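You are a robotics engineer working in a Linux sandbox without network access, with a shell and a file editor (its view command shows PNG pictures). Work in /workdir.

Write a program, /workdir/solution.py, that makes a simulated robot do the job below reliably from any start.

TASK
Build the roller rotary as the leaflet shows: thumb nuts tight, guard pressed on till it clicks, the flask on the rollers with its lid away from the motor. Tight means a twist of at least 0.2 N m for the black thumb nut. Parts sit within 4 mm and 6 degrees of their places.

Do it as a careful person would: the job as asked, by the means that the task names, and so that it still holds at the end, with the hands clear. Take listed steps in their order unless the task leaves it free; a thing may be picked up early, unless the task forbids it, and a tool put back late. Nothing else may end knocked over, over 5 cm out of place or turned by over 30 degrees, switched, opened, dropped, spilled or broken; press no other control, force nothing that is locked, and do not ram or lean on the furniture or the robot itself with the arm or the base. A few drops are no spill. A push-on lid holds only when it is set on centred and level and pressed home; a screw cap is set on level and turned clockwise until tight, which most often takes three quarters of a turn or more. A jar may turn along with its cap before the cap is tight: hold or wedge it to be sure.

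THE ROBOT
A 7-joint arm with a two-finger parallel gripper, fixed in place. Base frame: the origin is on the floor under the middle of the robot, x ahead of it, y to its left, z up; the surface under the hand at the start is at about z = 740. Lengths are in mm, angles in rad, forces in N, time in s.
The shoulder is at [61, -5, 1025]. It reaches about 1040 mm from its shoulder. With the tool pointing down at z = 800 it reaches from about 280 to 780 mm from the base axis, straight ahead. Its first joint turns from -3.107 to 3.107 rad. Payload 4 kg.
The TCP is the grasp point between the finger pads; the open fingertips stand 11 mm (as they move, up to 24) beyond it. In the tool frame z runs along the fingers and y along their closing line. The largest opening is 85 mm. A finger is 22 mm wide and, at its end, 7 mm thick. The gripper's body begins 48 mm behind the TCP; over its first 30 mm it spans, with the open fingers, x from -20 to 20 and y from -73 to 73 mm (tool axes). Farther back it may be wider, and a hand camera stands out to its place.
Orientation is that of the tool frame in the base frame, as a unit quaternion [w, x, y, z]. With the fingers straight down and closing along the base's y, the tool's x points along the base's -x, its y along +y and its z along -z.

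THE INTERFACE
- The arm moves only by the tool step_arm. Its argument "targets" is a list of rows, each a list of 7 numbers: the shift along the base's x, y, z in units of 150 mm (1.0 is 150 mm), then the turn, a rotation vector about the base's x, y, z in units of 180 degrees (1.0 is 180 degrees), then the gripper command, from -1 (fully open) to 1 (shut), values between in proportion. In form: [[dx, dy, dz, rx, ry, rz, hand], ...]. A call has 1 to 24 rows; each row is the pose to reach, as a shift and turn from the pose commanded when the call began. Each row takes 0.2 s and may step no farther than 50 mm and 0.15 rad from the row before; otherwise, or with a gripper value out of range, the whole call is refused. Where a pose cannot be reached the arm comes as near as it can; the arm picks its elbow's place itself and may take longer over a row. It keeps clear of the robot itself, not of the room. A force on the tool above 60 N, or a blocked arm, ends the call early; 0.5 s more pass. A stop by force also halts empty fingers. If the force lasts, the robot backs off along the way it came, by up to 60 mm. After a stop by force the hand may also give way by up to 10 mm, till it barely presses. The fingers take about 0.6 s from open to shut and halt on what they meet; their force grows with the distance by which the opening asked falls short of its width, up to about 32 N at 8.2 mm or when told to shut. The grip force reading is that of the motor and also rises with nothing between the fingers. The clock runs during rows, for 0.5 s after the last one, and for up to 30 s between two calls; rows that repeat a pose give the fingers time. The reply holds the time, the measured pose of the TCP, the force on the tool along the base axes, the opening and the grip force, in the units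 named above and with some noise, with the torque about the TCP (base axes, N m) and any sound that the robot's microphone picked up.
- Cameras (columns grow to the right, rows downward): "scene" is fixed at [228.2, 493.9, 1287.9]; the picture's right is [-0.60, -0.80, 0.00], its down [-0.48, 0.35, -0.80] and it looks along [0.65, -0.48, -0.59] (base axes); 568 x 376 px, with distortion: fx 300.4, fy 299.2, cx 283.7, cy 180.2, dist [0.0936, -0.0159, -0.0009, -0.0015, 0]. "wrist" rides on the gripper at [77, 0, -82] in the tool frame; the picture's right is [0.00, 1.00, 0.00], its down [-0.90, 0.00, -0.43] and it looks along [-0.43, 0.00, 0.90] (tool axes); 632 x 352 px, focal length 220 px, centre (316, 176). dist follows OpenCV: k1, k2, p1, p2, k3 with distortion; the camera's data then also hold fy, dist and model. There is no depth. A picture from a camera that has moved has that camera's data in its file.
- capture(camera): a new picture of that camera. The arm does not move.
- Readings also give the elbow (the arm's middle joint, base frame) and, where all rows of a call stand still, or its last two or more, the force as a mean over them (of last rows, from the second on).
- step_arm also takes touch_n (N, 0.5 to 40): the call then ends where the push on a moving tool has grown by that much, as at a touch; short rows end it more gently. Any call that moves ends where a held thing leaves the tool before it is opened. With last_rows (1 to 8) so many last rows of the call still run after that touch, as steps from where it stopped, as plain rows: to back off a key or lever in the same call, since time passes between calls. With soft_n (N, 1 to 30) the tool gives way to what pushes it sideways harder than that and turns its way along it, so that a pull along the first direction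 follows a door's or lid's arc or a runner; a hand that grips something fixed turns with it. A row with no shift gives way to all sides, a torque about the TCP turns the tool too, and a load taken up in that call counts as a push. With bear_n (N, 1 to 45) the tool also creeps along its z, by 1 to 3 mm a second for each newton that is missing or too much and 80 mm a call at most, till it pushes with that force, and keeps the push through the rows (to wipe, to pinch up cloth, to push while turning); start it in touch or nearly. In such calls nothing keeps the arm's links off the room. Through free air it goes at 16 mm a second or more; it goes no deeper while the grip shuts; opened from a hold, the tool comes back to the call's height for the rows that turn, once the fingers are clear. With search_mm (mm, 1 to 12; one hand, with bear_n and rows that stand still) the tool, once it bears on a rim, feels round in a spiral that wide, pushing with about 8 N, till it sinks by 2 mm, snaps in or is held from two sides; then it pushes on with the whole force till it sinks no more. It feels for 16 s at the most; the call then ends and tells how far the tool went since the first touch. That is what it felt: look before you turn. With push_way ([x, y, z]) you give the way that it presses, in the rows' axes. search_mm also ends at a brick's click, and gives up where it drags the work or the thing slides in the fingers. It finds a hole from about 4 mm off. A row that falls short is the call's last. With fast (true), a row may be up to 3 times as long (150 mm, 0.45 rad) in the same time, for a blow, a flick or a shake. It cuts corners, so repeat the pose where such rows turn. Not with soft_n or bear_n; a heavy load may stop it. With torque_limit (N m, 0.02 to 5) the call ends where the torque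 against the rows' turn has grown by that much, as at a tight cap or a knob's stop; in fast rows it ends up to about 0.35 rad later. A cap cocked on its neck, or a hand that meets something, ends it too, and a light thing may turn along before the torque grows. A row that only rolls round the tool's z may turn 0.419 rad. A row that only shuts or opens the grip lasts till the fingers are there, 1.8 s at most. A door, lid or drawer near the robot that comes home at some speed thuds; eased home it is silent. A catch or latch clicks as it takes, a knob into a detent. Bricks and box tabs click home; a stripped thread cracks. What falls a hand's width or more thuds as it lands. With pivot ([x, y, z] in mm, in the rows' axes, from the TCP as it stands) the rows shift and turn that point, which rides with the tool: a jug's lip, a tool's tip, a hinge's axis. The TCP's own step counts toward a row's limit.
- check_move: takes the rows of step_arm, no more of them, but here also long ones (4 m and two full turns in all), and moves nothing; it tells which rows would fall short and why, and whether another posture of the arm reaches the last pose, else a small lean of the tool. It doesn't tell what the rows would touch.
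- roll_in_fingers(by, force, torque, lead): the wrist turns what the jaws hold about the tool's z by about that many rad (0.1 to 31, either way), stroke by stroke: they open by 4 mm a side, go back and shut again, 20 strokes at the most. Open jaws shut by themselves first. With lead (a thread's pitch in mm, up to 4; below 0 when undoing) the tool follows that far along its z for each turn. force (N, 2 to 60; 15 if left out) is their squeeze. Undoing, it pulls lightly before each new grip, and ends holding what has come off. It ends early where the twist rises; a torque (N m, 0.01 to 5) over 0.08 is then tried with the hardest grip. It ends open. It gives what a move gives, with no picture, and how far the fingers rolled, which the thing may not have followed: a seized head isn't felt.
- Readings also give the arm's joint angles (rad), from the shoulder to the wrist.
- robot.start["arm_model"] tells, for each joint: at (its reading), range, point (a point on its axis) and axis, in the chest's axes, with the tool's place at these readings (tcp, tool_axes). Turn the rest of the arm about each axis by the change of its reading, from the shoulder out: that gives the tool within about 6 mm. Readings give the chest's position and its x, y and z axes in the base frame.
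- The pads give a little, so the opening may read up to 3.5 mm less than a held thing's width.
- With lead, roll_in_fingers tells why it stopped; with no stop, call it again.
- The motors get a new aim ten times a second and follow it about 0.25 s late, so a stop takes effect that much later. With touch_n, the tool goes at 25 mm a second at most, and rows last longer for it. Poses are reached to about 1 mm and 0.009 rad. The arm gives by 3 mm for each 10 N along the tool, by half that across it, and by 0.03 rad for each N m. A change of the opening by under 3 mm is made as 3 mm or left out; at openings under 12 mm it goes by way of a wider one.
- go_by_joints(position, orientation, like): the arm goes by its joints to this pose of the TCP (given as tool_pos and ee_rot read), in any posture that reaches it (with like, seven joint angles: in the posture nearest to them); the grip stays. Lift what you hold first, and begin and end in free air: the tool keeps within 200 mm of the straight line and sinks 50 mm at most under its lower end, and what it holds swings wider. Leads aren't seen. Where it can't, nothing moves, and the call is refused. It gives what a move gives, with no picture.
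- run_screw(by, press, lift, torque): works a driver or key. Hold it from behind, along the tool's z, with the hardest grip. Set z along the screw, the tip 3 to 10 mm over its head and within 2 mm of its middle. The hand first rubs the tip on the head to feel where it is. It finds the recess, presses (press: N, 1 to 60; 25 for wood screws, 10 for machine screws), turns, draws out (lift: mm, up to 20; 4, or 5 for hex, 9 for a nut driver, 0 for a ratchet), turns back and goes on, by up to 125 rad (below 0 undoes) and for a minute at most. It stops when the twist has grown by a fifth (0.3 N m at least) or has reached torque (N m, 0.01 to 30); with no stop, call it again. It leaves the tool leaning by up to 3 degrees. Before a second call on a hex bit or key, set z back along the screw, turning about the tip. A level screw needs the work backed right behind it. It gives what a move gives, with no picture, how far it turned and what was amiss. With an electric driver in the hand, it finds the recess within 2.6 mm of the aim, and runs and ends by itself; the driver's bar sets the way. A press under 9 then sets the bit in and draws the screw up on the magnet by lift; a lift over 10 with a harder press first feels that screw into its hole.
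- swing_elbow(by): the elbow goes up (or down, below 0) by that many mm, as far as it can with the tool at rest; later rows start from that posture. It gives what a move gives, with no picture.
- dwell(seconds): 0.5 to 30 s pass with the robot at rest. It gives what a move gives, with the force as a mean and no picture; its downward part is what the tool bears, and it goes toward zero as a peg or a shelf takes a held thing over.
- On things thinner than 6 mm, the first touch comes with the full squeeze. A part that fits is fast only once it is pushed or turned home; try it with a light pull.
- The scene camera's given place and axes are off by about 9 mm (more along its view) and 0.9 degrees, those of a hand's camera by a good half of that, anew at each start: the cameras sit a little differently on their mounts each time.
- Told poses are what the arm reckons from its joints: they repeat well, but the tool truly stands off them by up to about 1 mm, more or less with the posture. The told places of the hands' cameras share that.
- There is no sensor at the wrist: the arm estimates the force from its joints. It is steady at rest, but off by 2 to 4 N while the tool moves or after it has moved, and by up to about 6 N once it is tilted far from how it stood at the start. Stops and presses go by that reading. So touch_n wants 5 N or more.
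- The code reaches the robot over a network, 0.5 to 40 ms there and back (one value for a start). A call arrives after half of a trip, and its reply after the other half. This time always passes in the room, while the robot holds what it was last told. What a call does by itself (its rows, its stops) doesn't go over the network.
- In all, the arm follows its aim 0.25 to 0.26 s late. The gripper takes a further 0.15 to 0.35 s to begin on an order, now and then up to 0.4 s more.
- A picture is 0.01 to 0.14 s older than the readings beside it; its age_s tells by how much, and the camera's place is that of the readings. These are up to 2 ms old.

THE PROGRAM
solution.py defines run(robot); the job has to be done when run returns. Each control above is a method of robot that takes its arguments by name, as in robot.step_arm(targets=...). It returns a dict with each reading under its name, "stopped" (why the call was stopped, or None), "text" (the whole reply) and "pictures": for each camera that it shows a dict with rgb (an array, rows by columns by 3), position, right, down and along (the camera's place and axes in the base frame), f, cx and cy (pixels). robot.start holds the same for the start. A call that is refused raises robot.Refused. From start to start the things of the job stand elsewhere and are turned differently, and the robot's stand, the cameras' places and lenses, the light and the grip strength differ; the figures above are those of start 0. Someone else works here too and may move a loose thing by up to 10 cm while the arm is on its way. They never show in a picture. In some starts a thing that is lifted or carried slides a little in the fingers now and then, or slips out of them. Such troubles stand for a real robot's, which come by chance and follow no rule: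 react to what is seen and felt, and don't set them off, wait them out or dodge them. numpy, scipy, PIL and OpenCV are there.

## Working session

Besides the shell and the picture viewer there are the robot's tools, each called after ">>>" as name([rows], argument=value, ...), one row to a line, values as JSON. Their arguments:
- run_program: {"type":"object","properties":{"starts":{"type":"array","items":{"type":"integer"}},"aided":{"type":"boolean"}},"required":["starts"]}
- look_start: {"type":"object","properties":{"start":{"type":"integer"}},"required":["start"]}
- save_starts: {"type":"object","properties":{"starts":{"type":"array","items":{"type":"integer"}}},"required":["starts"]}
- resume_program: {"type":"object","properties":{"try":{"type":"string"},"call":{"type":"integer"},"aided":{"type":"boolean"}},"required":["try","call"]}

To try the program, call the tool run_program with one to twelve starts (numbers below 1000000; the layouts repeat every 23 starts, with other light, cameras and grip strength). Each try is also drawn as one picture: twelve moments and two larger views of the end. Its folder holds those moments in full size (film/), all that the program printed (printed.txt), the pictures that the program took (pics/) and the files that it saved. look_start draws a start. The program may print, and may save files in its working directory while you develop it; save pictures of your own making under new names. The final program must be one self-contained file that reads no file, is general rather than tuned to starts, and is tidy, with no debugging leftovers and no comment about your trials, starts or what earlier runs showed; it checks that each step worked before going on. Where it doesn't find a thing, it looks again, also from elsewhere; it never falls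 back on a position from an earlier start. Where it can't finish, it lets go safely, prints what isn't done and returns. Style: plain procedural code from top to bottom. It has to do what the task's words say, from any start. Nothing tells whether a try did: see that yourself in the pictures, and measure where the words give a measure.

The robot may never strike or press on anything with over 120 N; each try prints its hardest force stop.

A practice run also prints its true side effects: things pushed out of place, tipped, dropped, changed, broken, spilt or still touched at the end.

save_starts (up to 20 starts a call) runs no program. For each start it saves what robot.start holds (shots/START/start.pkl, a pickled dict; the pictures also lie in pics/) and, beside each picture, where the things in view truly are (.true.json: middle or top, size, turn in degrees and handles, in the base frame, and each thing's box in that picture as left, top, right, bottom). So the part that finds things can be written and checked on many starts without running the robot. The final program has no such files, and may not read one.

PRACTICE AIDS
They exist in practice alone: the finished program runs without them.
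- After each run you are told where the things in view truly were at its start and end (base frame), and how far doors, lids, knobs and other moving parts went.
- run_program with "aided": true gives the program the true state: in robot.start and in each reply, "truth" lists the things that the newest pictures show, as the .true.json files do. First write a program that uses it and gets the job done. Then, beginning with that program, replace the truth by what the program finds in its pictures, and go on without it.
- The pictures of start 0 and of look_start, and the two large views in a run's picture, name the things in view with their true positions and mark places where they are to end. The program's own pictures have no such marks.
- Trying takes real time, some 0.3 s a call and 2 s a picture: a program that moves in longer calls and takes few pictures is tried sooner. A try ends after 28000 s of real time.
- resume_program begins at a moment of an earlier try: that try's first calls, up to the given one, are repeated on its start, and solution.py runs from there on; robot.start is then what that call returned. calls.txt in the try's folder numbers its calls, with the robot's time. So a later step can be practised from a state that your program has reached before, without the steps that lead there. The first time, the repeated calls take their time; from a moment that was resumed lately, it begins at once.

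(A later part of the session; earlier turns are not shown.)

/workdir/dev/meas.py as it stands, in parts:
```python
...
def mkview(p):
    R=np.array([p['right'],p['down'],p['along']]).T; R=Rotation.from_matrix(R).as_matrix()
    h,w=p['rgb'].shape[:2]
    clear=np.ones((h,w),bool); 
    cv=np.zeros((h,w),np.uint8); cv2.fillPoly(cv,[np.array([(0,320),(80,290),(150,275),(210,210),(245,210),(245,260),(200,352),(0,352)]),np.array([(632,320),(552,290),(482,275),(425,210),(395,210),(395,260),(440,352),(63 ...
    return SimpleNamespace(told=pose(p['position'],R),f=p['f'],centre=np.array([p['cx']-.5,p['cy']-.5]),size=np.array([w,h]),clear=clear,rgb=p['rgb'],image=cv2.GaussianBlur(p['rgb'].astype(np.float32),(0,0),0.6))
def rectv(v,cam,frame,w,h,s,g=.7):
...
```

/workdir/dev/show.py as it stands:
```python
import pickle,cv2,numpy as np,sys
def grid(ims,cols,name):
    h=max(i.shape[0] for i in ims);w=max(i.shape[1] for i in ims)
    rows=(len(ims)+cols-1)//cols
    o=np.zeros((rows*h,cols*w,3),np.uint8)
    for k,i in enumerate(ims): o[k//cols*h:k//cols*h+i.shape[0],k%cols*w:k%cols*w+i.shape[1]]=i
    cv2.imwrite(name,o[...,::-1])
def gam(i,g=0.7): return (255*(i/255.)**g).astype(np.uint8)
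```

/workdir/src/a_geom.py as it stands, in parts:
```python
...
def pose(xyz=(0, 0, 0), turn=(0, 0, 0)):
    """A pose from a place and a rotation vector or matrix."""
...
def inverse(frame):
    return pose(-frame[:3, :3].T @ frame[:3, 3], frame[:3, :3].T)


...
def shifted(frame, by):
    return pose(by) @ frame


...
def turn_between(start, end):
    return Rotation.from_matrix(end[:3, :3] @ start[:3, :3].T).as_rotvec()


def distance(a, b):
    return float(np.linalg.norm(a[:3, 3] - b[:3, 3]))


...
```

View /workdir/dev/a.png

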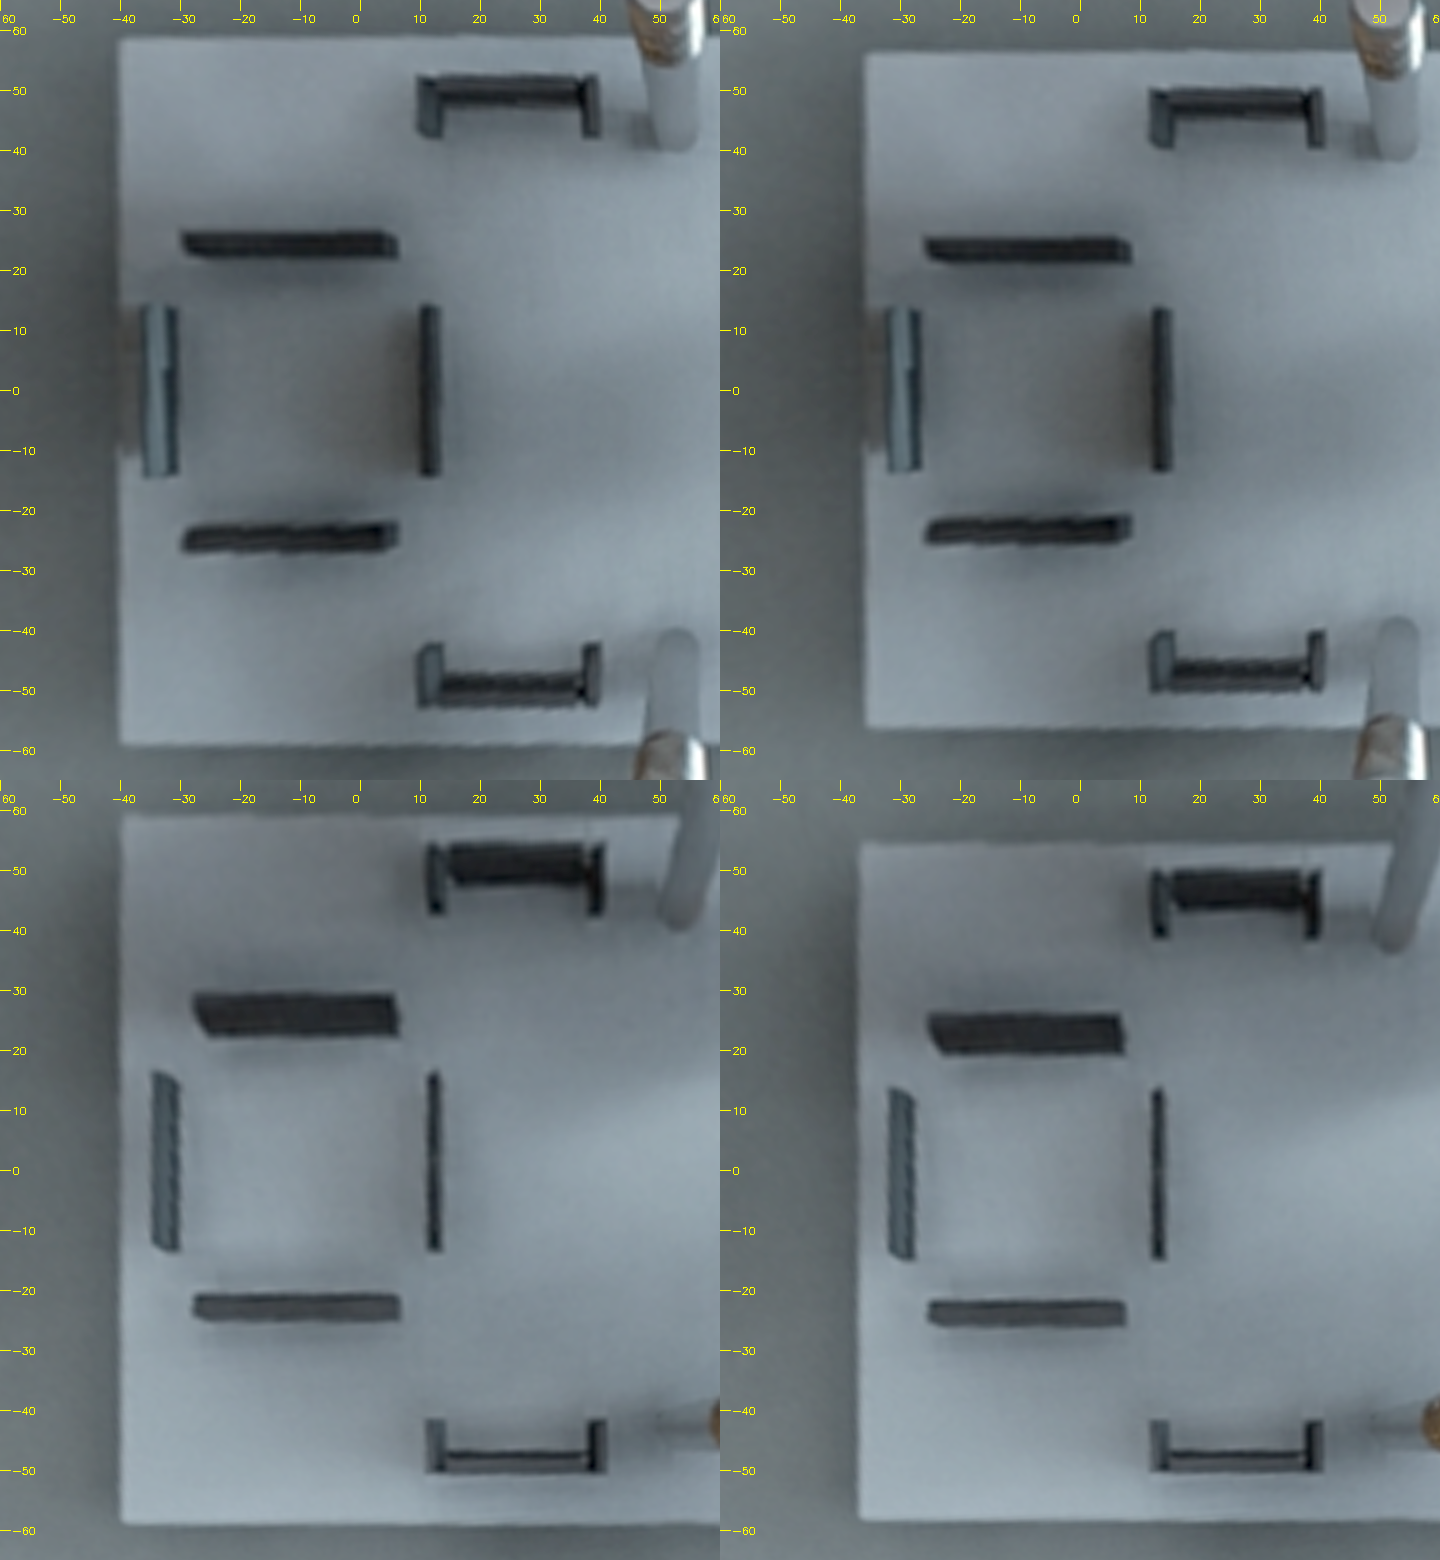

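```bash
cd /workdir/src; cat > d_arm.py <<'E'
# ---------------------------------------------------------------- the arm

SHOULDER, UPPER_ARM, FOREARM, HAND_LENGTH = np.array([60.0, 0.0, 1024.8]), 420.8, 314.3, 309.5
DOWN = pose(turn=Y * np.pi)
MOUNT = pose((77, 0.7, -81), Rotation.from_matrix([[0, -0.9027, -0.4302], [1, 0, 0], [0, -0.4302, 0.9027]]).as_matrix())

now = SimpleNamespace(robot=None, reply=None, tool=None, grip=-1.0, mount=MOUNT)


def posture(tool, slack=3.0):
    """The joint angles with the elbow up for a pose of the tool, or None where it is out of reach."""
    wrist = tool[:3, 3] - HAND_LENGTH * tool[:3, 2] - SHOULDER
    span = np.linalg.norm(wrist)
    if not 290 < span < UPPER_ARM + FOREARM - slack or np.hypot(*wrist[:2]) < 200:
        return None
    first = np.arctan2(wrist[1], wrist[0])
    elbow = np.arccos((span ** 2 - UPPER_ARM ** 2 - FOREARM ** 2) / (2 * UPPER_ARM * FOREARM))
    second = np.arccos(wrist[2] / span) - np.arctan2(FOREARM * np.sin(elbow), UPPER_ARM + FOREARM * np.cos(elbow))
    rest = (pose(turn=Z * first) @ pose(turn=Y * (second + elbow)))[:3, :3].T @ tool[:3, :3]
    angles = np.array([first, second, 0, elbow, -np.arctan2(rest[1, 2], rest[0, 2]),
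                       np.arccos(np.clip(rest[2, 2], -1, 1)), -np.arctan2(-rest[2, 1], rest[2, 0])])
    return angles if abs(angles[4]) < 1.5 and 0.35 < angles[5] < 1.98 and abs(angles[6]) < 2.9 else None


def note(reply):
    """Keep the newest readings."""
    w, x, y, z = reply["ee_rot"]
    now.reply, now.tool = reply, pose(reply["tool_pos"], Rotation.from_quat([x, y, z, w]).as_matrix())
    return reply


def send(poses, **options):
    """Run the tool through poses. Tells whether it got to the end unstopped."""
    while poses:
        batch, poses = poses[:20], poses[20:]
        rows = [[*map(float, (p[:3, 3] - now.tool[:3, 3]) / 150), *map(float, turn_between(now.tool, p) / np.pi), now.grip]
                for p in batch]
        if note(now.robot.step_arm(targets=rows, **options))["stopped"] or distance(now.tool, batch[-1]) > 15:
            return False
    return True


def line(start, end, stride):
    turn = turn_between(start, end)
    count = int(max(distance(start, end) / stride, np.linalg.norm(turn) / 0.12)) + 1
    return [pose(start[:3, 3] + (end - start)[:3, 3] * k, pose(turn=turn * k)[:3, :3] @ start[:3, :3])
            for k in np.arange(1, count + 1) / count]


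def set_opening(width):
    now.grip = float(np.clip(1 - width / 42.5, -1, 1))
    send([now.tool] * 2)
E
cd ..; cat > solution.py <<'E'
for f in ('a_geom','c_vision','d_arm'): exec(open(f'/workdir/src/{f}.py').read())
import pickle,time
np.set_printoptions(suppress=True,precision=3,linewidth=160)
def run(robot):
    now.robot=robot; note(robot.start); out={}
    def pr(tag,T=None):
        r=now.reply
        print(tag,r['t'],r['tool_pos'],'F',r['force'],r['wrist_torque'],'w',r['gripper_width'],r['finger_force'],np.round(r['joint angles'],2).tolist(),r['stopped'] or '', '' if T is None else ('err',(now.tool-T)[:3,3].round(1).tolist(),turn_between(T,now.tool).round(3).tolist()))
    def cap(name,cam='wrist'):
        c=robot.capture(camera=cam); out[name]=(c['pictures'][cam],{k:v for k,v in now.reply.items() if k!='pictures'})
        return c
    def gj(T):
        q=Rotation.from_matrix(T[:3,:3]).as_quat()
        note(robot.go_by_joints(position=T[:3,3].tolist(),orientation=[q[3],*q[:3]],like=posture(T).tolist())); pr('gj',T)
    def mv(T,tag='mv',stride=45,**k): send(line(now.tool,T,stride),**k); pr(tag,T)
    def down(xyz,yaw): return pose(xyz,Z*yaw*DEG)@DOWN
    def look(t,d,az,tilt):
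        az*=DEG;tilt*=DEG
        al=np.array([np.sin(tilt)*np.cos(az),np.sin(tilt)*np.sin(az),-np.cos(tilt)]); r=np.array([-np.sin(az),np.cos(az),0])
        return pose(np.array(t)-al*d,np.array([r,np.cross(al,r),al]).T)@inverse(MOUNT)
    T=down((480,0,1000),90); print(posture(T)); gj(T); print(now.reply['text'])
    print(list(cap('g0').keys()))
    mv(down((480,0,1000),180)); mv(down((480,0,1000),270)); mv(down((480,0,1000),320))
    note(robot.swing_elbow(by=200)); pr('swing',down((480,0,1000),320)); print(posture(now.tool))
    gj(down((400,330,1100),90)); cap('s0','scene')
    gj(down((400,330,1100),180)); cap('s1','scene')
    gj(down((400,330,1100),142)); cap('s2','scene')
    set_opening(30); pr('open30'); cap('s3','scene'); cap('w30')
    gj(down((400,330,1100),232)); cap('s4','scene')
    set_opening(55); pr('open55'); cap('w55')
    set_opening(85); pr('open85'); cap('w85')
    set_opening(0); pr('open0'); cap('w0')
    mv(down((400,330,780),232)); mv(down((400,330,750),232),'touch',stride=3,touch_n=6); print(now.reply['text'])
    note(robot.dwell(seconds=1)); pr('dwell')
    mv(shifted(now.tool,-Z*2),'press'); mv(shifted(now.tool,-Z*2),'press'); mv(shifted(now.tool,Z*1),'press'); mv(shifted(now.tool,Z*30),'up')
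    set_opening(85); mv(down((400,330,950),232))
    for nm,t,d,az,tilt in [('rol0',(629,408,765),190,90,25),('rol1',(629,470,765),170,0+35,55),('rol2',(629,420,765),200,-90,30),('fl0',(875,396,767),200,75,60),('fl1',(875,396,767),200,50,55),('nut1',(356,-55,750),170,90,75),('grd2',(642,-171,751),180,-60,65),('mot2',(613,-324,761),180,-90,65),('blk2',(436,124,770),180,90,70),('bs5',(623,200,760),230,-90,65)]:
        T=look(t,d,az,tilt)
        if posture(T) is None: print('no',nm); continue
        gj(shifted(T,Z*100)) if posture(shifted(T,Z*100)) is not None else None
        mv(T,nm); cap(nm); mv(shifted(T,Z*100-X*30))
    gj(down((520,100,950),180)); set_opening(0)
    mv(down((530,100,767),180)); mv(down((560,100,767),180),'push',stride=3,touch_n=15); mv(down((520,100,767),180)); mv(down((520,100,900),180))
    pickle.dump(out,open('shots.pkl','wb'))
E
```

```text
(no output)
```

>>> run_program(starts=[0])

```text
start 0: the program ran to its end; ended at 115 s after 61 calls; force stops 0; side effects: none; picture: runs/006_start0/film.png
truly, at the start (base frame, mm): rotary base middle [619.0, 123.0, 780.0], turned -93.0 degrees; drive motor middle [613.0, -324.0, 761.0], turned -94.0 degrees; bearing block middle [436.0, 124.0, 765.0], turned -175.0 degrees; keeper bar middle [482.0, -165.0, 745.0], turned 124.0 degrees; bearing block middle [366.0, -236.0, 765.0], turned -155.0 degrees; keeper bar middle [735.0, -75.0, 745.0], turned -93.0 degrees; blue roller middle [629.0, 408.0, 765.0], turned -90.0 degrees; blue roller middle [691.0, 408.0, 765.0], turned -90.0 degrees; steel flask middle [875.0, 396.0, 767.0], turned -127.0 degrees; black thumb nut middle [723.0, 163.0, 750.0], turned 65.0 degrees; black thumb nut middle [356.0, -55.0,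 750.0], turned 136.0 degrees; black thumb nut middle [432.0, -9.0, 750.0], turned -34.0 degrees; black thumb nut middle [490.0, 193.0, 750.0], turned -140.0 degrees; wheel guard middle [642.0, -171.0, 751.0], turned 76.0 degrees
truly, at the end (base frame, mm): rotary base middle [619.0, 123.0, 780.0], turned -93.0 degrees; drive motor middle [613.0, -324.0, 761.0], turned -94.0 degrees; bearing block middle [436.0, 124.0, 765.0], turned -175.0 degrees; keeper bar middle [482.0, -165.0, 745.0], turned 124.0 degrees; bearing block middle [366.0, -236.0, 765.0], turned -155.0 degrees; keeper bar middle [735.0, -75.0, 745.0], turned -93.0 degrees; blue roller middle [629.0, 408.0, 765.0], turned -90.0 degrees; blue roller middle [691.0, 408.0, 765.0], turned -90.0 degrees; steel flask middle [875.0, 396.0, 767.0], turned -127.0 degrees; black thumb nut middle [723.0, 163.0, 750.0], turned 65.0 degrees; black thumb nut middle [356.0, -55.0, 750.0], turned 136.0 degrees; black thumb nut middle [432.0, -9.0, 750.0], turned -34.0 degrees; black thumb nut middle [490.0, 193.0, 750.0], turned -140.0 degrees; wheel guard middle [642.0, -171.0, 751.0], turned 76.0 degrees; rotary leaflet middle [887.0, 94.0, 873.0], turned -95.0 degrees; roller rest middle [697.0, 406.0, 749.0], turned -90.0 degrees
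truly, parts that move: brown gift box lid flap turns from 90 (shut) to 0 (open) degrees: 0 at the start, 0 to 0 on the way, 0 at the end; brown gift box lid turns from 90 (shut) to 0 (open) degrees: 0 at the start, 0 to 0 on the way, 0 at the end
24]  ('err', [0.2, 0.5, -0.6], [-0.005, 0.0, 0.002])
grd2 90.1 [615.0, -126.3, 813.8] F [0.5, 1.9, 0.8] [-0.29, 0.03, -0.16] w 85.1 0.1 [0.16, 0.78, 0.1, 1.82, 1.22, 0.58, 0.92]  ('err', [-0.3, -0.2, 0.2], [0.003, 0.0, -0.0])
mv 91.2 [585.7, -126.1, 914.5] F [0.4, -0.2, -0.4] [-0.15, -0.04, -0.2] w 85.1 0.1 [0.1, 0.54, 0.01, 1.86, 1.05, 0.72, 1.18]  ('err', [0.4, 0.0, 0.9], [0.006, -0.001, 0.002])
gj 93.2 [612.3, -272.1, 923.2] F [0.6, 1.2, -0.8] [-0.34, -0.01, -0.06] w 85.1 0.1 [-0.12, 0.76, 0.02, 1.37, 0.78, 1.06, 1.3]  ('err', [0.0, -0.3, -0.4], [0.003, 0.0, 0.0])
mot2 94.3 [612.3, -271.5, 824.1] F [0.5, 1.6, 0.3] [-0.27, -0.02, 0.04] w 85.1 0.0 [-0.09, 0.91, 0.07, 1.44, 0.85, 0.89, 1.12]  ('err', [0.0, 0.3, 0.5], [-0.001, -0.001, 0.002])
mv 95.5 [581.9, -271.6, 923.1] F [-0.3, -0.2, -0.4] [-0.2, -0.15, -0.01] w 85.1 0.0 [-0.12, 0.7, 0.04, 1.5, 0.81, 1.0, 1.25]  ('err', [-0.4, 0.2, -0.5], [0.0, 0.001, 0.004])
gj 101.7 [437.2, 66.2, 927.8] F [-0.6, -0.7, -1.4] [0.48, -0.17, -0.17] w 85.1 0.0 [-0.38, 0.51, 0.01, 1.94, -0.78, 1.18, -0.69]  ('err', [0.5, -0.4, 0.0], [-0.002, -0.002, 0.002])
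blk2 102.9 [435.7, 67.1, 827.4] F [-1.4, 0.1, -1.8] [0.29, -0.13, -0.37] w 85.1 0.0 [-0.4, 0.74, -0.02, 2.0, -0.89, 0.98, -0.46]  ('err', [-1.0, 0.5, -0.4], [0.005, 0.001, 0.001])
mv 104.0 [406.3, 66.3, 929.0] F [-1.0, -0.5, -1.7] [0.57, -0.16, -0.5] w 85.1 0.2 [-0.4, 0.46, 0.02, 2.04, -0.78, 1.16, -0.64]  ('err', [-0.4, -0.3, 1.2], [-0.002, -0.001, -0.005])
no bs5
gj 107.0 [520.2, 100.3, 949.8] F [-1.3, -0.9, 1.1] [0.0, -0.37, -0.35] w 85.1 0.0 [0.21, 0.47, -0.0, 1.57, -0.0, 1.11, -0.21]  ('err', [0.2, 0.3, -0.2], [0.002, -0.0, 0.0])
mv 110.2 [530.4, 99.9, 767.1] F [0.3, 0.2, 0.2] [0.14, -0.02, -0.11] w 0.0 23.9 [0.21, 0.77, 0.0, 1.73, 0.0, 0.65, -0.21]  ('err', [0.4, -0.1, 0.1], [-0.004, -0.0, 0.0])
push 112.9 [547.8, 100.0, 767.2] F [-0.2, 1.1, -0.3] [-0.22, -0.03, -0.08] w 0.0 24.4 [0.2, 0.8, 0.0, 1.66, 0.0, 0.7, -0.2] stopped in row 10: the force on the tool changed by as much as was asked; the commanded pose now lies on the row's line, as far along as the tool got ('err', [-12.2, 0.0, 0.2], [-0.004, 0.008, -0.002])
mv 113.6 [520.5, 99.8, 767.2] F [-0.7, 0.4, -0.7] [-0.13, -0.29, -0.01] w 0.0 24.5 [0.21, 0.75, -0.0, 1.78, -0.0, 0.61, -0.21]  ('err', [0.5, -0.2, 0.2], [0.006, -0.008, -0.002])
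mv 114.9 [519.8, 100.2, 900.4] F [1.1, -0.4, -0.4] [0.21, 0.03, -0.33] w 0.0 23.8 [0.21, 0.52, -0.0, 1.65, 0.0, 0.96, -0.21]  ('err', [-0.2, 0.2, 0.4], [-0.002, -0.004, 0.008])
```

```bash
cd /workdir; head -75 runs/006_start0/printed.txt | cut -c1-250; cp runs/006_start0/shots.pkl dev/shots1.pkl; cd dev; python3 -c "
from show import *
d=pickle.load(open('shots1.pkl','rb')); print(list(d))
ims=[cv2.resize(gam(d[k][0]['rgb'][0:376,60:460]),None,fx=1,fy=1,interpolation=cv2.INTER_CUBIC) for k in ['s0','s1','s2','s4']]
grid(ims,4,'a.png')
ims=[cv2.resize(gam(d[k][0]['rgb'][40:280,166:466],.6),None,fx=1.8,fy=1.8,interpolation=cv2.INTER_CUBIC) for k in d if k[:2] in ('ro','fl','nu','gr','mo','bl')]
grid(ims,3,'b.png')
"
```

```text
[-0.     0.309  0.     1.64  -0.     1.192 -1.571]
gj 4.6 [480.4, -0.2, 1000.1] F [-0.1, 0.7, 0.2] [-0.2, -0.24, 0.04] w 85.1 0.1 [0.02, 0.31, 0.03, 1.64, -0.01, 1.2, -1.56]  ('err', [0.4, -0.2, 0.1], [-0.003, 0.003, -0.003])
t: 4.6
tool_pos: [480.4, -0.2, 1000.1]
ee_rot: [-0.002, -0.706, 0.708, 0.0]
force: [-0.1, 0.7, 0.2]
wrist_torque: [-0.2, -0.24, 0.04]
gripper_width: 85.1
finger_force: 0.1
joint angles: [0.019, 0.311, 0.028, 1.635, -0.007, 1.197, -1.564]
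elbow: [189.2, -3.1, 1425.1]
chest position: [0.2, 0.2, 1024.8]
chest axes: [[1.0, 0.0, 0.0], [0.0, 1.0, 0.0], [0.0, 0.0, 1.0]]
['stopped', 'text', 'taken', 'pictures']
mv 7.9 [479.3, 0.5, 1000.0] F [0.6, 1.1, -1.0] [-0.15, 0.02, 0.14] w 85.1 0.0 [-0.18, 0.32, -0.25, 1.63, 0.09, 1.2, -0.08]  ('err', [-0.7, 0.5, 0.0], [-0.002, 0.002, 0.0])
mv 11.3 [480.3, -0.1, 1000.2] F [-1.2, 0.6, 0.5] [-0.1, -0.33, -0.09] w 85.1 0.1 [-0.44, 0.38, -0.6, 1.62, 0.22, 1.22, 1.36]  ('err', [0.3, -0.1, 0.2], [0.003, 0.006, 0.007])
mv 13.4 [479.8, -0.2, 999.9] F [-0.5, -2.0, 0.4] [0.27, -0.21, -0.28] w 85.1 0.0 [-0.56, 0.42, -0.8, 1.62, 0.32, 1.24, 2.14]  ('err', [-0.2, -0.2, -0.1], [-0.002, 0.001, -0.002])
swing 15.5 [480.1, -0.2, 1000.0] F [0.0, 0.7, 0.0] [-0.11, 0.04, -0.2] w 85.1 0.0 [-0.08, 0.31, -0.1, 1.64, 0.04, 1.19, 2.41]  ('err', [0.1, -0.2, 0.0], [0.0, 0.0, -0.006])
[-0.     0.309  0.     1.64  -0.     1.192  2.438]
gj 29.9 [399.9, 329.8, 1100.0] F [1.1, 0.6, 0.0] [-0.07, 0.06, -0.09] w 85.1 0.0 [0.77, 0.39, 0.01, 1.2, -0.0, 1.55, -2.34]  ('err', [-0.1, -0.2, 0.0], [0.001, -0.001, 0.0])
gj 35.1 [400.3, 329.6, 1100.2] F [-1.0, 0.1, -1.1] [0.03, -0.22, -0.03] w 85.1 0.0 [0.74, 0.39, -0.04, 1.19, 0.01, 1.56, -0.78]  ('err', [0.3, -0.4, 0.2], [-0.002, 0.002, -0.006])
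gj 37.8 [400.0, 329.8, 1100.2] F [0.9, 0.2, -0.4] [0.16, 0.11, -0.01] w 85.1 0.0 [0.78, 0.39, 0.03, 1.2, -0.01, 1.56, -1.42]  ('err', [0.0, -0.2, 0.2], [0.003, 0.001, 0.005])
open30 39.6 [400.1, 329.7, 1100.4] F [-0.5, -0.1, 0.4] [0.14, -0.09, -0.01] w 29.6 0.0 [0.78, 0.39, 0.03, 1.2, -0.01, 1.56, -1.42]  
gj 44.9 [400.1, 329.8, 1099.7] F [-1.6, 0.5, 0.1] [-0.08, -0.31, -0.22] w 29.6 0.1 [0.78, 0.39, 0.01, 1.2, -0.0, 1.56, 0.14]  ('err', [0.1, -0.2, -0.3], [-0.002, -0.001, -0.001])
open55 46.3 [400.1, 329.7, 1099.8] F [-1.6, 0.6, 0.1] [-0.08, -0.31, -0.21] w 55.7 0.0 [0.78, 0.39, 0.01, 1.2, -0.0, 1.56, 0.14]  
open85 47.8 [400.1, 329.7, 1099.8] F [-1.6, 0.6, 0.1] [-0.08, -0.32, -0.22] w 85.1 0.0 [0.78, 0.39, 0.01, 1.2, -0.0, 1.56, 0.14]  
open0 49.8 [400.1, 329.8, 1099.8] F [-1.6, 0.5, 0.1] [-0.08, -0.32, -0.22] w 0.0 25.5 [0.78, 0.39, 0.01, 1.2, -0.0, 1.56, 0.14]  
mv 52.0 [400.0, 330.0, 779.9] F [0.2, 0.5, 0.8] [0.0, -0.2, -0.12] w 0.0 25.7 [0.77, 0.73, 0.0, 1.75, -0.0, 0.66, 0.14]  ('err', [0.0, 0.0, -0.1], [-0.002, -0.001, -0.004])
touch 54.1 [400.0, 330.2, 764.1] F [-0.3, -1.0, 0.6] [0.13, -0.28, -0.04] w 0.0 26.2 [0.76, 0.76, -0.0, 1.76, 0.0, 0.62, 0.14] stopped in row 8: the force on the tool changed by as much as was asked; the commanded pose now lies on the row's line, as 
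t: 54.1
tool_pos: [400.0, 330.2, 764.1]
ee_rot: [-0.001, 0.898, 0.44, -0.001]
force: [-0.3, -1.0, 0.6]
wrist_torque: [0.13, -0.28, -0.04]
gripper_width: 0.0
finger_force: 26.2
joint angles: [0.763, 0.763, -0.005, 1.756, 0.0, 0.623, 0.145]
elbow: [274.0, 197.0, 1329.0]
joints allow a turn about the tool's z of: [4.189, -3.84]
chest position: [0.2, 0.2, 1024.8]
chest axes: [[1.0, 0.0, 0.0], [0.0, 1.0, 0.0], [0.0, 0.0, 1.0]]
stopped in row 8: the force on the tool changed by as much as was asked; the commanded pose now lies on the row's line, as far along as the tool got
dwell 55.6 [400.2, 330.2, 764.1] F [0.0, -1.1, 0.2] [0.13, -0.29, -0.04] w 0.0 25.8 [0.76, 0.76, -0.0, 1.76, 0.0, 0.62, 0.14]  
press 56.3 [400.2, 330.2, 764.0] F [-0.9, -1.9, 4.1] [0.09, -0.26, -0.04] w 0.0 25.8 [0.76, 0.76, -0.0, 1.76, 0.0, 0.62, 0.14]  ('err', [0.0, 0.0, 1.9], [0.0, 0.0, 0.0])
press 57.1 [400.2, 330.2, 764.0] F [-1.8, -2.8, 8.1] [0.06, -0.25, -0.04] w 0.0 25.7 [0.76, 0.76, -0.0, 1.76, 0.0, 0.62, 0.14]  ('err', [0.0, 0.0, 2.0], [0.0, 0.0, 0.0])
press 57.8 [400.2, 330.2, 764.0] F [-1.3, -2.3, 6.2] [0.08, -0.26, -0.05] w 0.0 25.8 [0.76, 0.76, -0.0, 1.76, 0.0, 0.62, 0.14]  ('err', [0.0, 0.0, -1.0], [0.0, 0.0, 0.0])
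up 58.5 [400.2, 330.5, 791.8] F [0.5, 0.1, -2.0] [0.1, 0.0, -0.13] w 0.0 26.4 [0.76, 0.71, -0.01, 1.74, 0.0, 0.69, 0.14]  ('err', [0.0, 0.3, -2.2], [0.003, -0.001, -0.0])
mv 61.9 [400.3, 329.5, 950.8] F [0.6, 0.1, -0.5] [-0.1, 0.1, 0.09] w 85.1 0.0 [0.75, 0.47, -0.02, 1.56, 0.01, 1.11, 0.14]  ('err', [0.3, -0.5, 0.8], [0.004, -0.0, 0.004])
rol0 68.1 [630.1, 403.7, 855.3] F [-0.2, 1.1, -2.3] [-0.19, -0.01, -0.18] w 85.1 0.0 [0.73, 1.18, 0.52, 0.5, -0.47, 1.52, -2.06]  ('err', [0.4, -0.3, -0.3], [-0.0, -0.0, 0.0])
mv 70.0 [599.8, 404.5, 954.1] F [-0.2, -0.5, -0.4] [0.12, -0.06, -0.08] w 85.1 0.1 [0.75, 1.05, 0.52, 0.47, -0.44, 1.68, -2.09]  ('err', [0.1, 0.5, -1.5], [-0.0, 0.0, 0.003])
no rol1
no rol2
no fl0
fl1 72.3 [838.9, 352.0, 850.1] F [-2.3, 0.3, 2.1] [0.13, -0.28, -0.36] w 85.1 0.0 [0.39, 1.31, 0.42, 0.32, -0.72, 1.12, -2.45]  ('err', [-0.1, 0.1, 0.9], [-0.007, -0.003, -0.002])
mv 74.2 [809.2, 351.6, 949.3] F [2.0, -0.2, 0.5] [0.18, 0.29, -0.07] w 85.1 0.1 [0.44, 1.12, 0.48, 0.44, -0.75, 1.22, -2.46]  ('err', [0.2, -0.3, 0.1], [0.005, 0.002, -0.002])
gj 80.8 [356.5, -107.7, 900.4] F [-1.1, 1.5, -1.2] [0.25, -0.28, -0.44] w 85.1 0.0 [-0.85, 0.68, 0.02, 1.82, -0.53, 1.4, -0.4]  ('err', [-0.2, -0.1, 0.4], [0.002, 0.001, -0.003])
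nut1 81.9 [357.1, -107.0, 800.5] F [-1.9, 1.4, 4.2] [-0.36, -0.24, -0.5] w 85.1 0.1 [-0.85, 0.88, 0.01, 1.85, -0.57, 1.19, -0.27]  ('err', [0.4, 0.6, 0.5], [-0.008, -0.004, -0.0])
mv 83.2 [326.9, -107.8, 899.5] F [-0.4, 1.4, -2.4] [0.34, -0.24, -0.28] w 85.1 0.0 [-0.88, 0.65, 0.04, 1.88, -0.51, 1.39, -0.34]  ('err', [0.2, -0.2, -0.5], [0.003, 0.001, -0.001])
gj 88.8 [615.5, -125.6, 913.0] F [-0.1, -0.5, 0.7] [0.06, 0.03, 0.04] w 85.1 0.2 [0.09, 0.6, -0.01, 1.76, 1.02, 0.76, 1.24]  ('err', [0.2, 0.5, -0.6], [-0.005, 0.0, 0.002])
grd2 90.1 [615.0, -126.3, 813.8] F [0.5, 1.9, 0.8] [-0.29, 0.03, -0.16] w 85.1 0.1 [0.16, 0.78, 0.1, 1.82, 1.22, 0.58, 0.92]  ('err', [-0.3, -0.2, 0.2], [0.003, 0.0, -0.0])
mv 91.2 [585.7, -126.1, 914.5] F [0.4, -0.2, -0.4] [-0.15, -0.04, -0.2] w 85.1 0.1 [0.1, 0.54, 0.01, 1.86, 1.05, 0.72, 1.18]  ('err', [0.4, 0.0, 0.9], [0.006, -0.001, 0.002])
gj 93.2 [612.3, -272.1, 923.2] F [0.6, 1.2, -0.8] [-0.34, -0.01, -0.06] w 85.1 0.1 [-0.12, 0.76, 0.02, 1.37, 0.78, 1.06, 1.3]  ('err', [0.0, -0.3, -0.4], [0.003, 0.0, 0.0])
mot2 94.3 [612.3, -271.5, 824.1] F [0.5, 1.6, 0.3] [-0.27, -0.02, 0.04] w 85.1 0.0 [-0.09, 0.91, 0.07, 1.44, 0.85, 0.89, 1.12]  ('err', [0.0, 0.3, 0.5], [-0.001, -0.001, 0.002])
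mv 95.5 [581.9, -271.6, 923.1] F [-0.3, -0.2, -0.4] [-0.2, -0.15, -0.01] w 85.1 0.0 [-0.12, 0.7, 0.04, 1.5, 0.81, 1.0, 1.25]  ('err', [-0.4, 0.2, -0.5], [0.0, 0.001, 0.004])
gj 101.7 [437.2, 66.2, 927.8] F [-0.6, -0.7, -1.4] [0.48, -0.17, -0.17] w 85.1 0.0 [-0.38, 0.51, 0.01, 1.94, -0.78, 1.18, -0.69]  ('err', [0.5, -0.4, 0.0], [-0.002, -0.002, 0.002])
blk2 102.9 [435.7, 67.1, 827.4] F [-1.4, 0.1, -1.8] [0.29, -0.13, -0.37] w 85.1 0.0 [-0.4, 0.74, -0.02, 2.0, -0.89, 0.98, -0.46]  ('err', [-1.0, 0.5, -0.4], [0.005, 0.001, 0.001])
mv 104.0 [406.3, 66.3, 929.0] F [-1.0, -0.5, -1.7] [0.57, -0.16, -0.5] w 85.1 0.2 [-0.4, 0.46, 0.02, 2.04, -0.78, 1.16, -0.64]  ('err', [-0.4, -0.3, 1.2], [-0.002, -0.001, -0.005])
no bs5
gj 107.0 [520.2, 100.3, 949.8] F [-1.3, -0.9, 1.1] [0.0, -0.37, -0.35] w 85.1 0.0 [0.21, 0.47, -0.0, 1.57, -0.0, 1.11, -0.21]  ('err', [0.2, 0.3, -0.2], [0.002, -0.0, 0.0])
mv 110.2 [530.4, 99.9, 767.1] F [0.3, 0.2, 0.2] [0.14, -0.02, -0.11] w 0.0 23.9 [0.21, 0.77, 0.0, 1.73, 0.0, 0.65, -0.21]  ('err', [0.4, -0.1, 0.1], [-0.004, -0.0, 0.0])
push 112.9 [547.8, 100.0, 767.2] F [-0.2, 1.1, -0.3] [-0.22, -0.03, -0.08] w 0.0 24.4 [0.2, 0.8, 0.0, 1.66, 0.0, 0.7, -0.2] stopped in row 10: the force on the tool changed by as much as was asked; the commanded pose now lies on the row's line, as fa
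mv 113.6 [520.5, 99.8, 767.2] F [-0.7, 0.4, -0.7] [-0.13, -0.29, -0.01] w 0.0 24.5 [0.21, 0.75, -0.0, 1.78, -0.0, 0.61, -0.21]  ('err', [0.5, -0.2, 0.2], [0.006, -0.008, -0.002])
mv 114.9 [519.8, 100.2, 900.4] F [1.1, -0.4, -0.4] [0.21, 0.03, -0.33] w 0.0 23.8 [0.21, 0.52, -0.0, 1.65, 0.0, 0.96, -0.21]  ('err', [-0.2, 0.2, 0.4], [-0.002, -0.004, 0.008])
['g0', 's0', 's1', 's2', 's3', 'w30', 's4', 'w55', 'w85', 'w0', 'rol0', 'fl1', 'nut1', 'grd2', 'mot2', 'blk2']
```

View /workdir/dev/a.png

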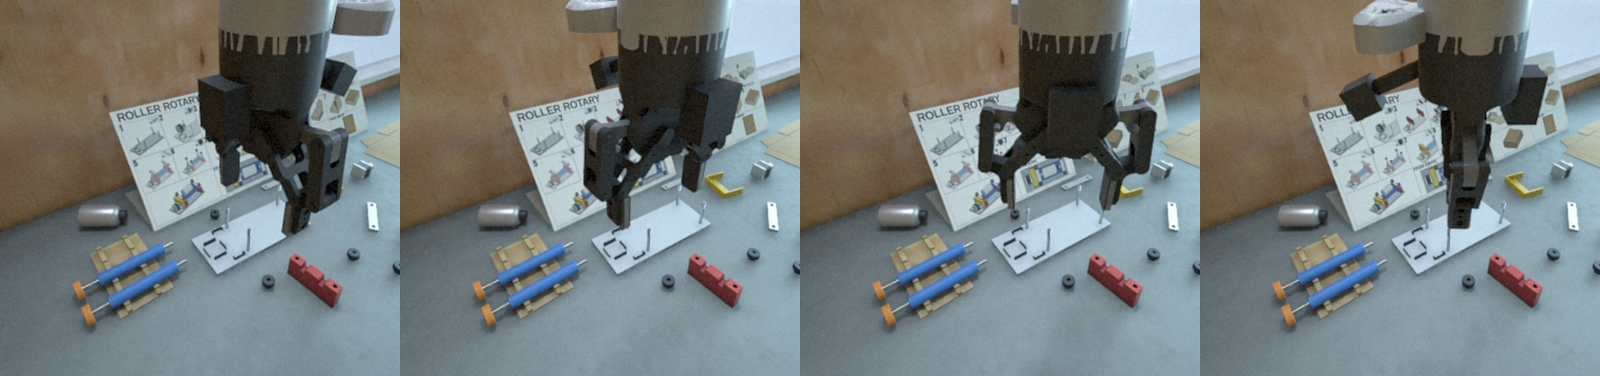

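View /workdir/dev/b.png

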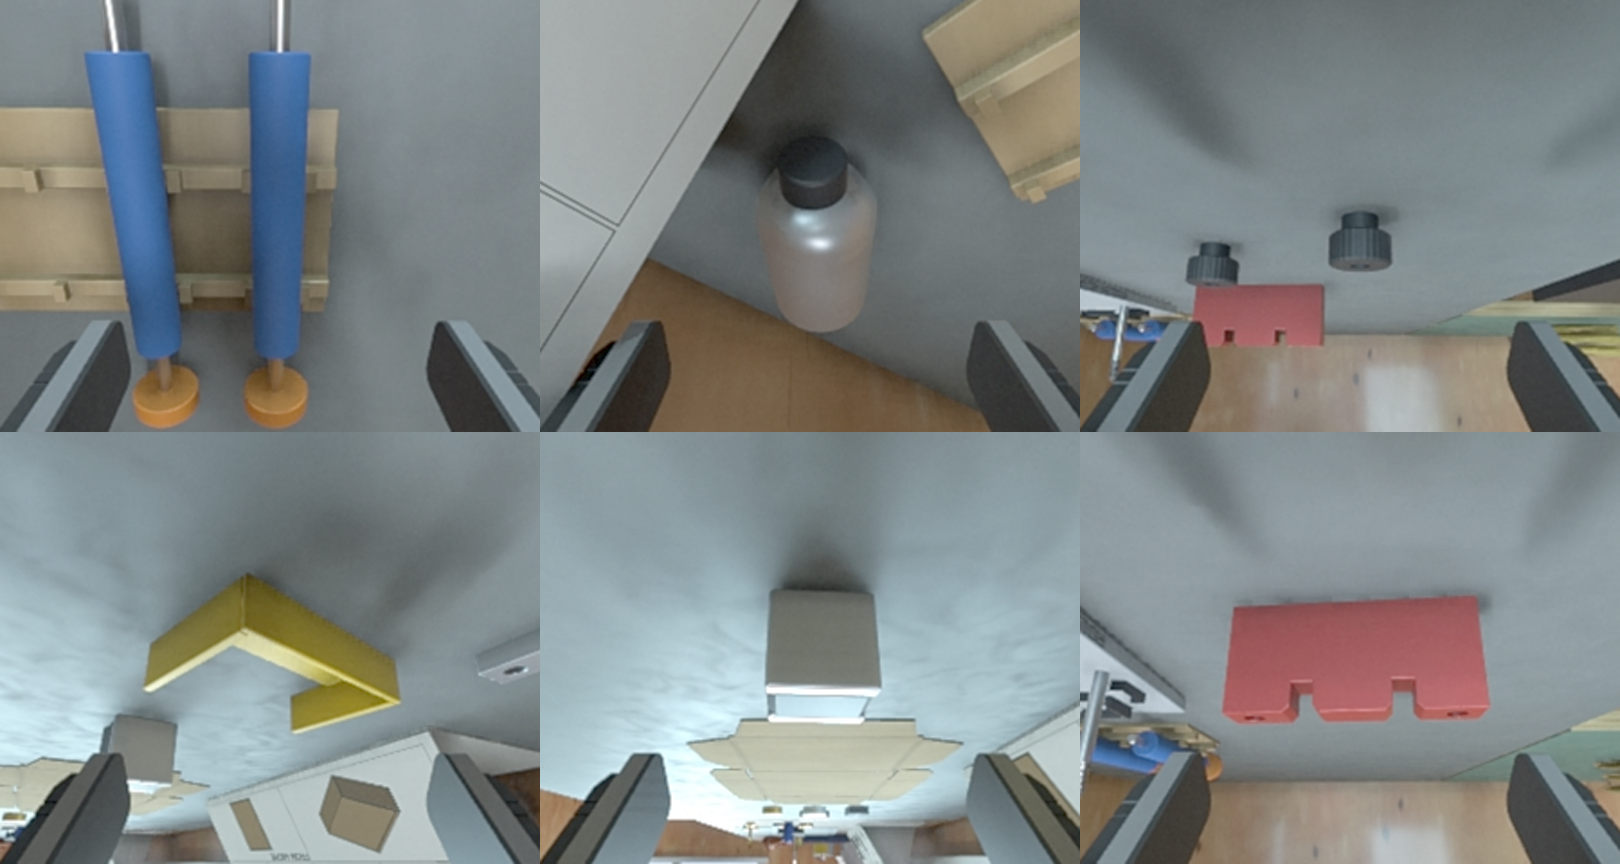

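```bash
cd /workdir/dev; cat > m2.py <<'E'
from meas import *
d=pickle.load(open('shots1.pkl','rb'))
def tool(r):
    w,x,y,z=r['ee_rot']; return pose(r['tool_pos'],Rotation.from_quat([x,y,z,w]).as_matrix())
def srect(k,fr):
    p,r=d[k]; K=np.array([[p['f'],0,p['cx']],[0,p['fy'],p['cy']],[0,0,1]])
    p=dict(p); p['rgb']=cv2.undistort(p['rgb'],K,np.array(p['dist'])); v=mkview(p)
    return rectv(v,v.told,tool(r)@fr,240,260,2.3,.45)
xz=pose((0,0,-95),np.array([X,-Z,Y]).T); yz=pose((0,0,-95),np.array([Y,-Z,-X]).T)
grid([srect('s4',xz),srect('s2',yz),srect('s3',yz)],3,'a.png')
x,_=pickle.load(open('cal0.pkl','rb')); D=pose(x[:3],x[3:6])
ims=[]
for k in ('w0','w30','w55','w85'):
    v=mkview(d[k][0]); ims.append(rectv(v,MOUNT@D,pose((11,0,-10),np.array([Y,Z,X]).T),130,80,6,.5))
grid(ims,2,'b.png')
E
python3 m2.py
```

```text
(no output)
```

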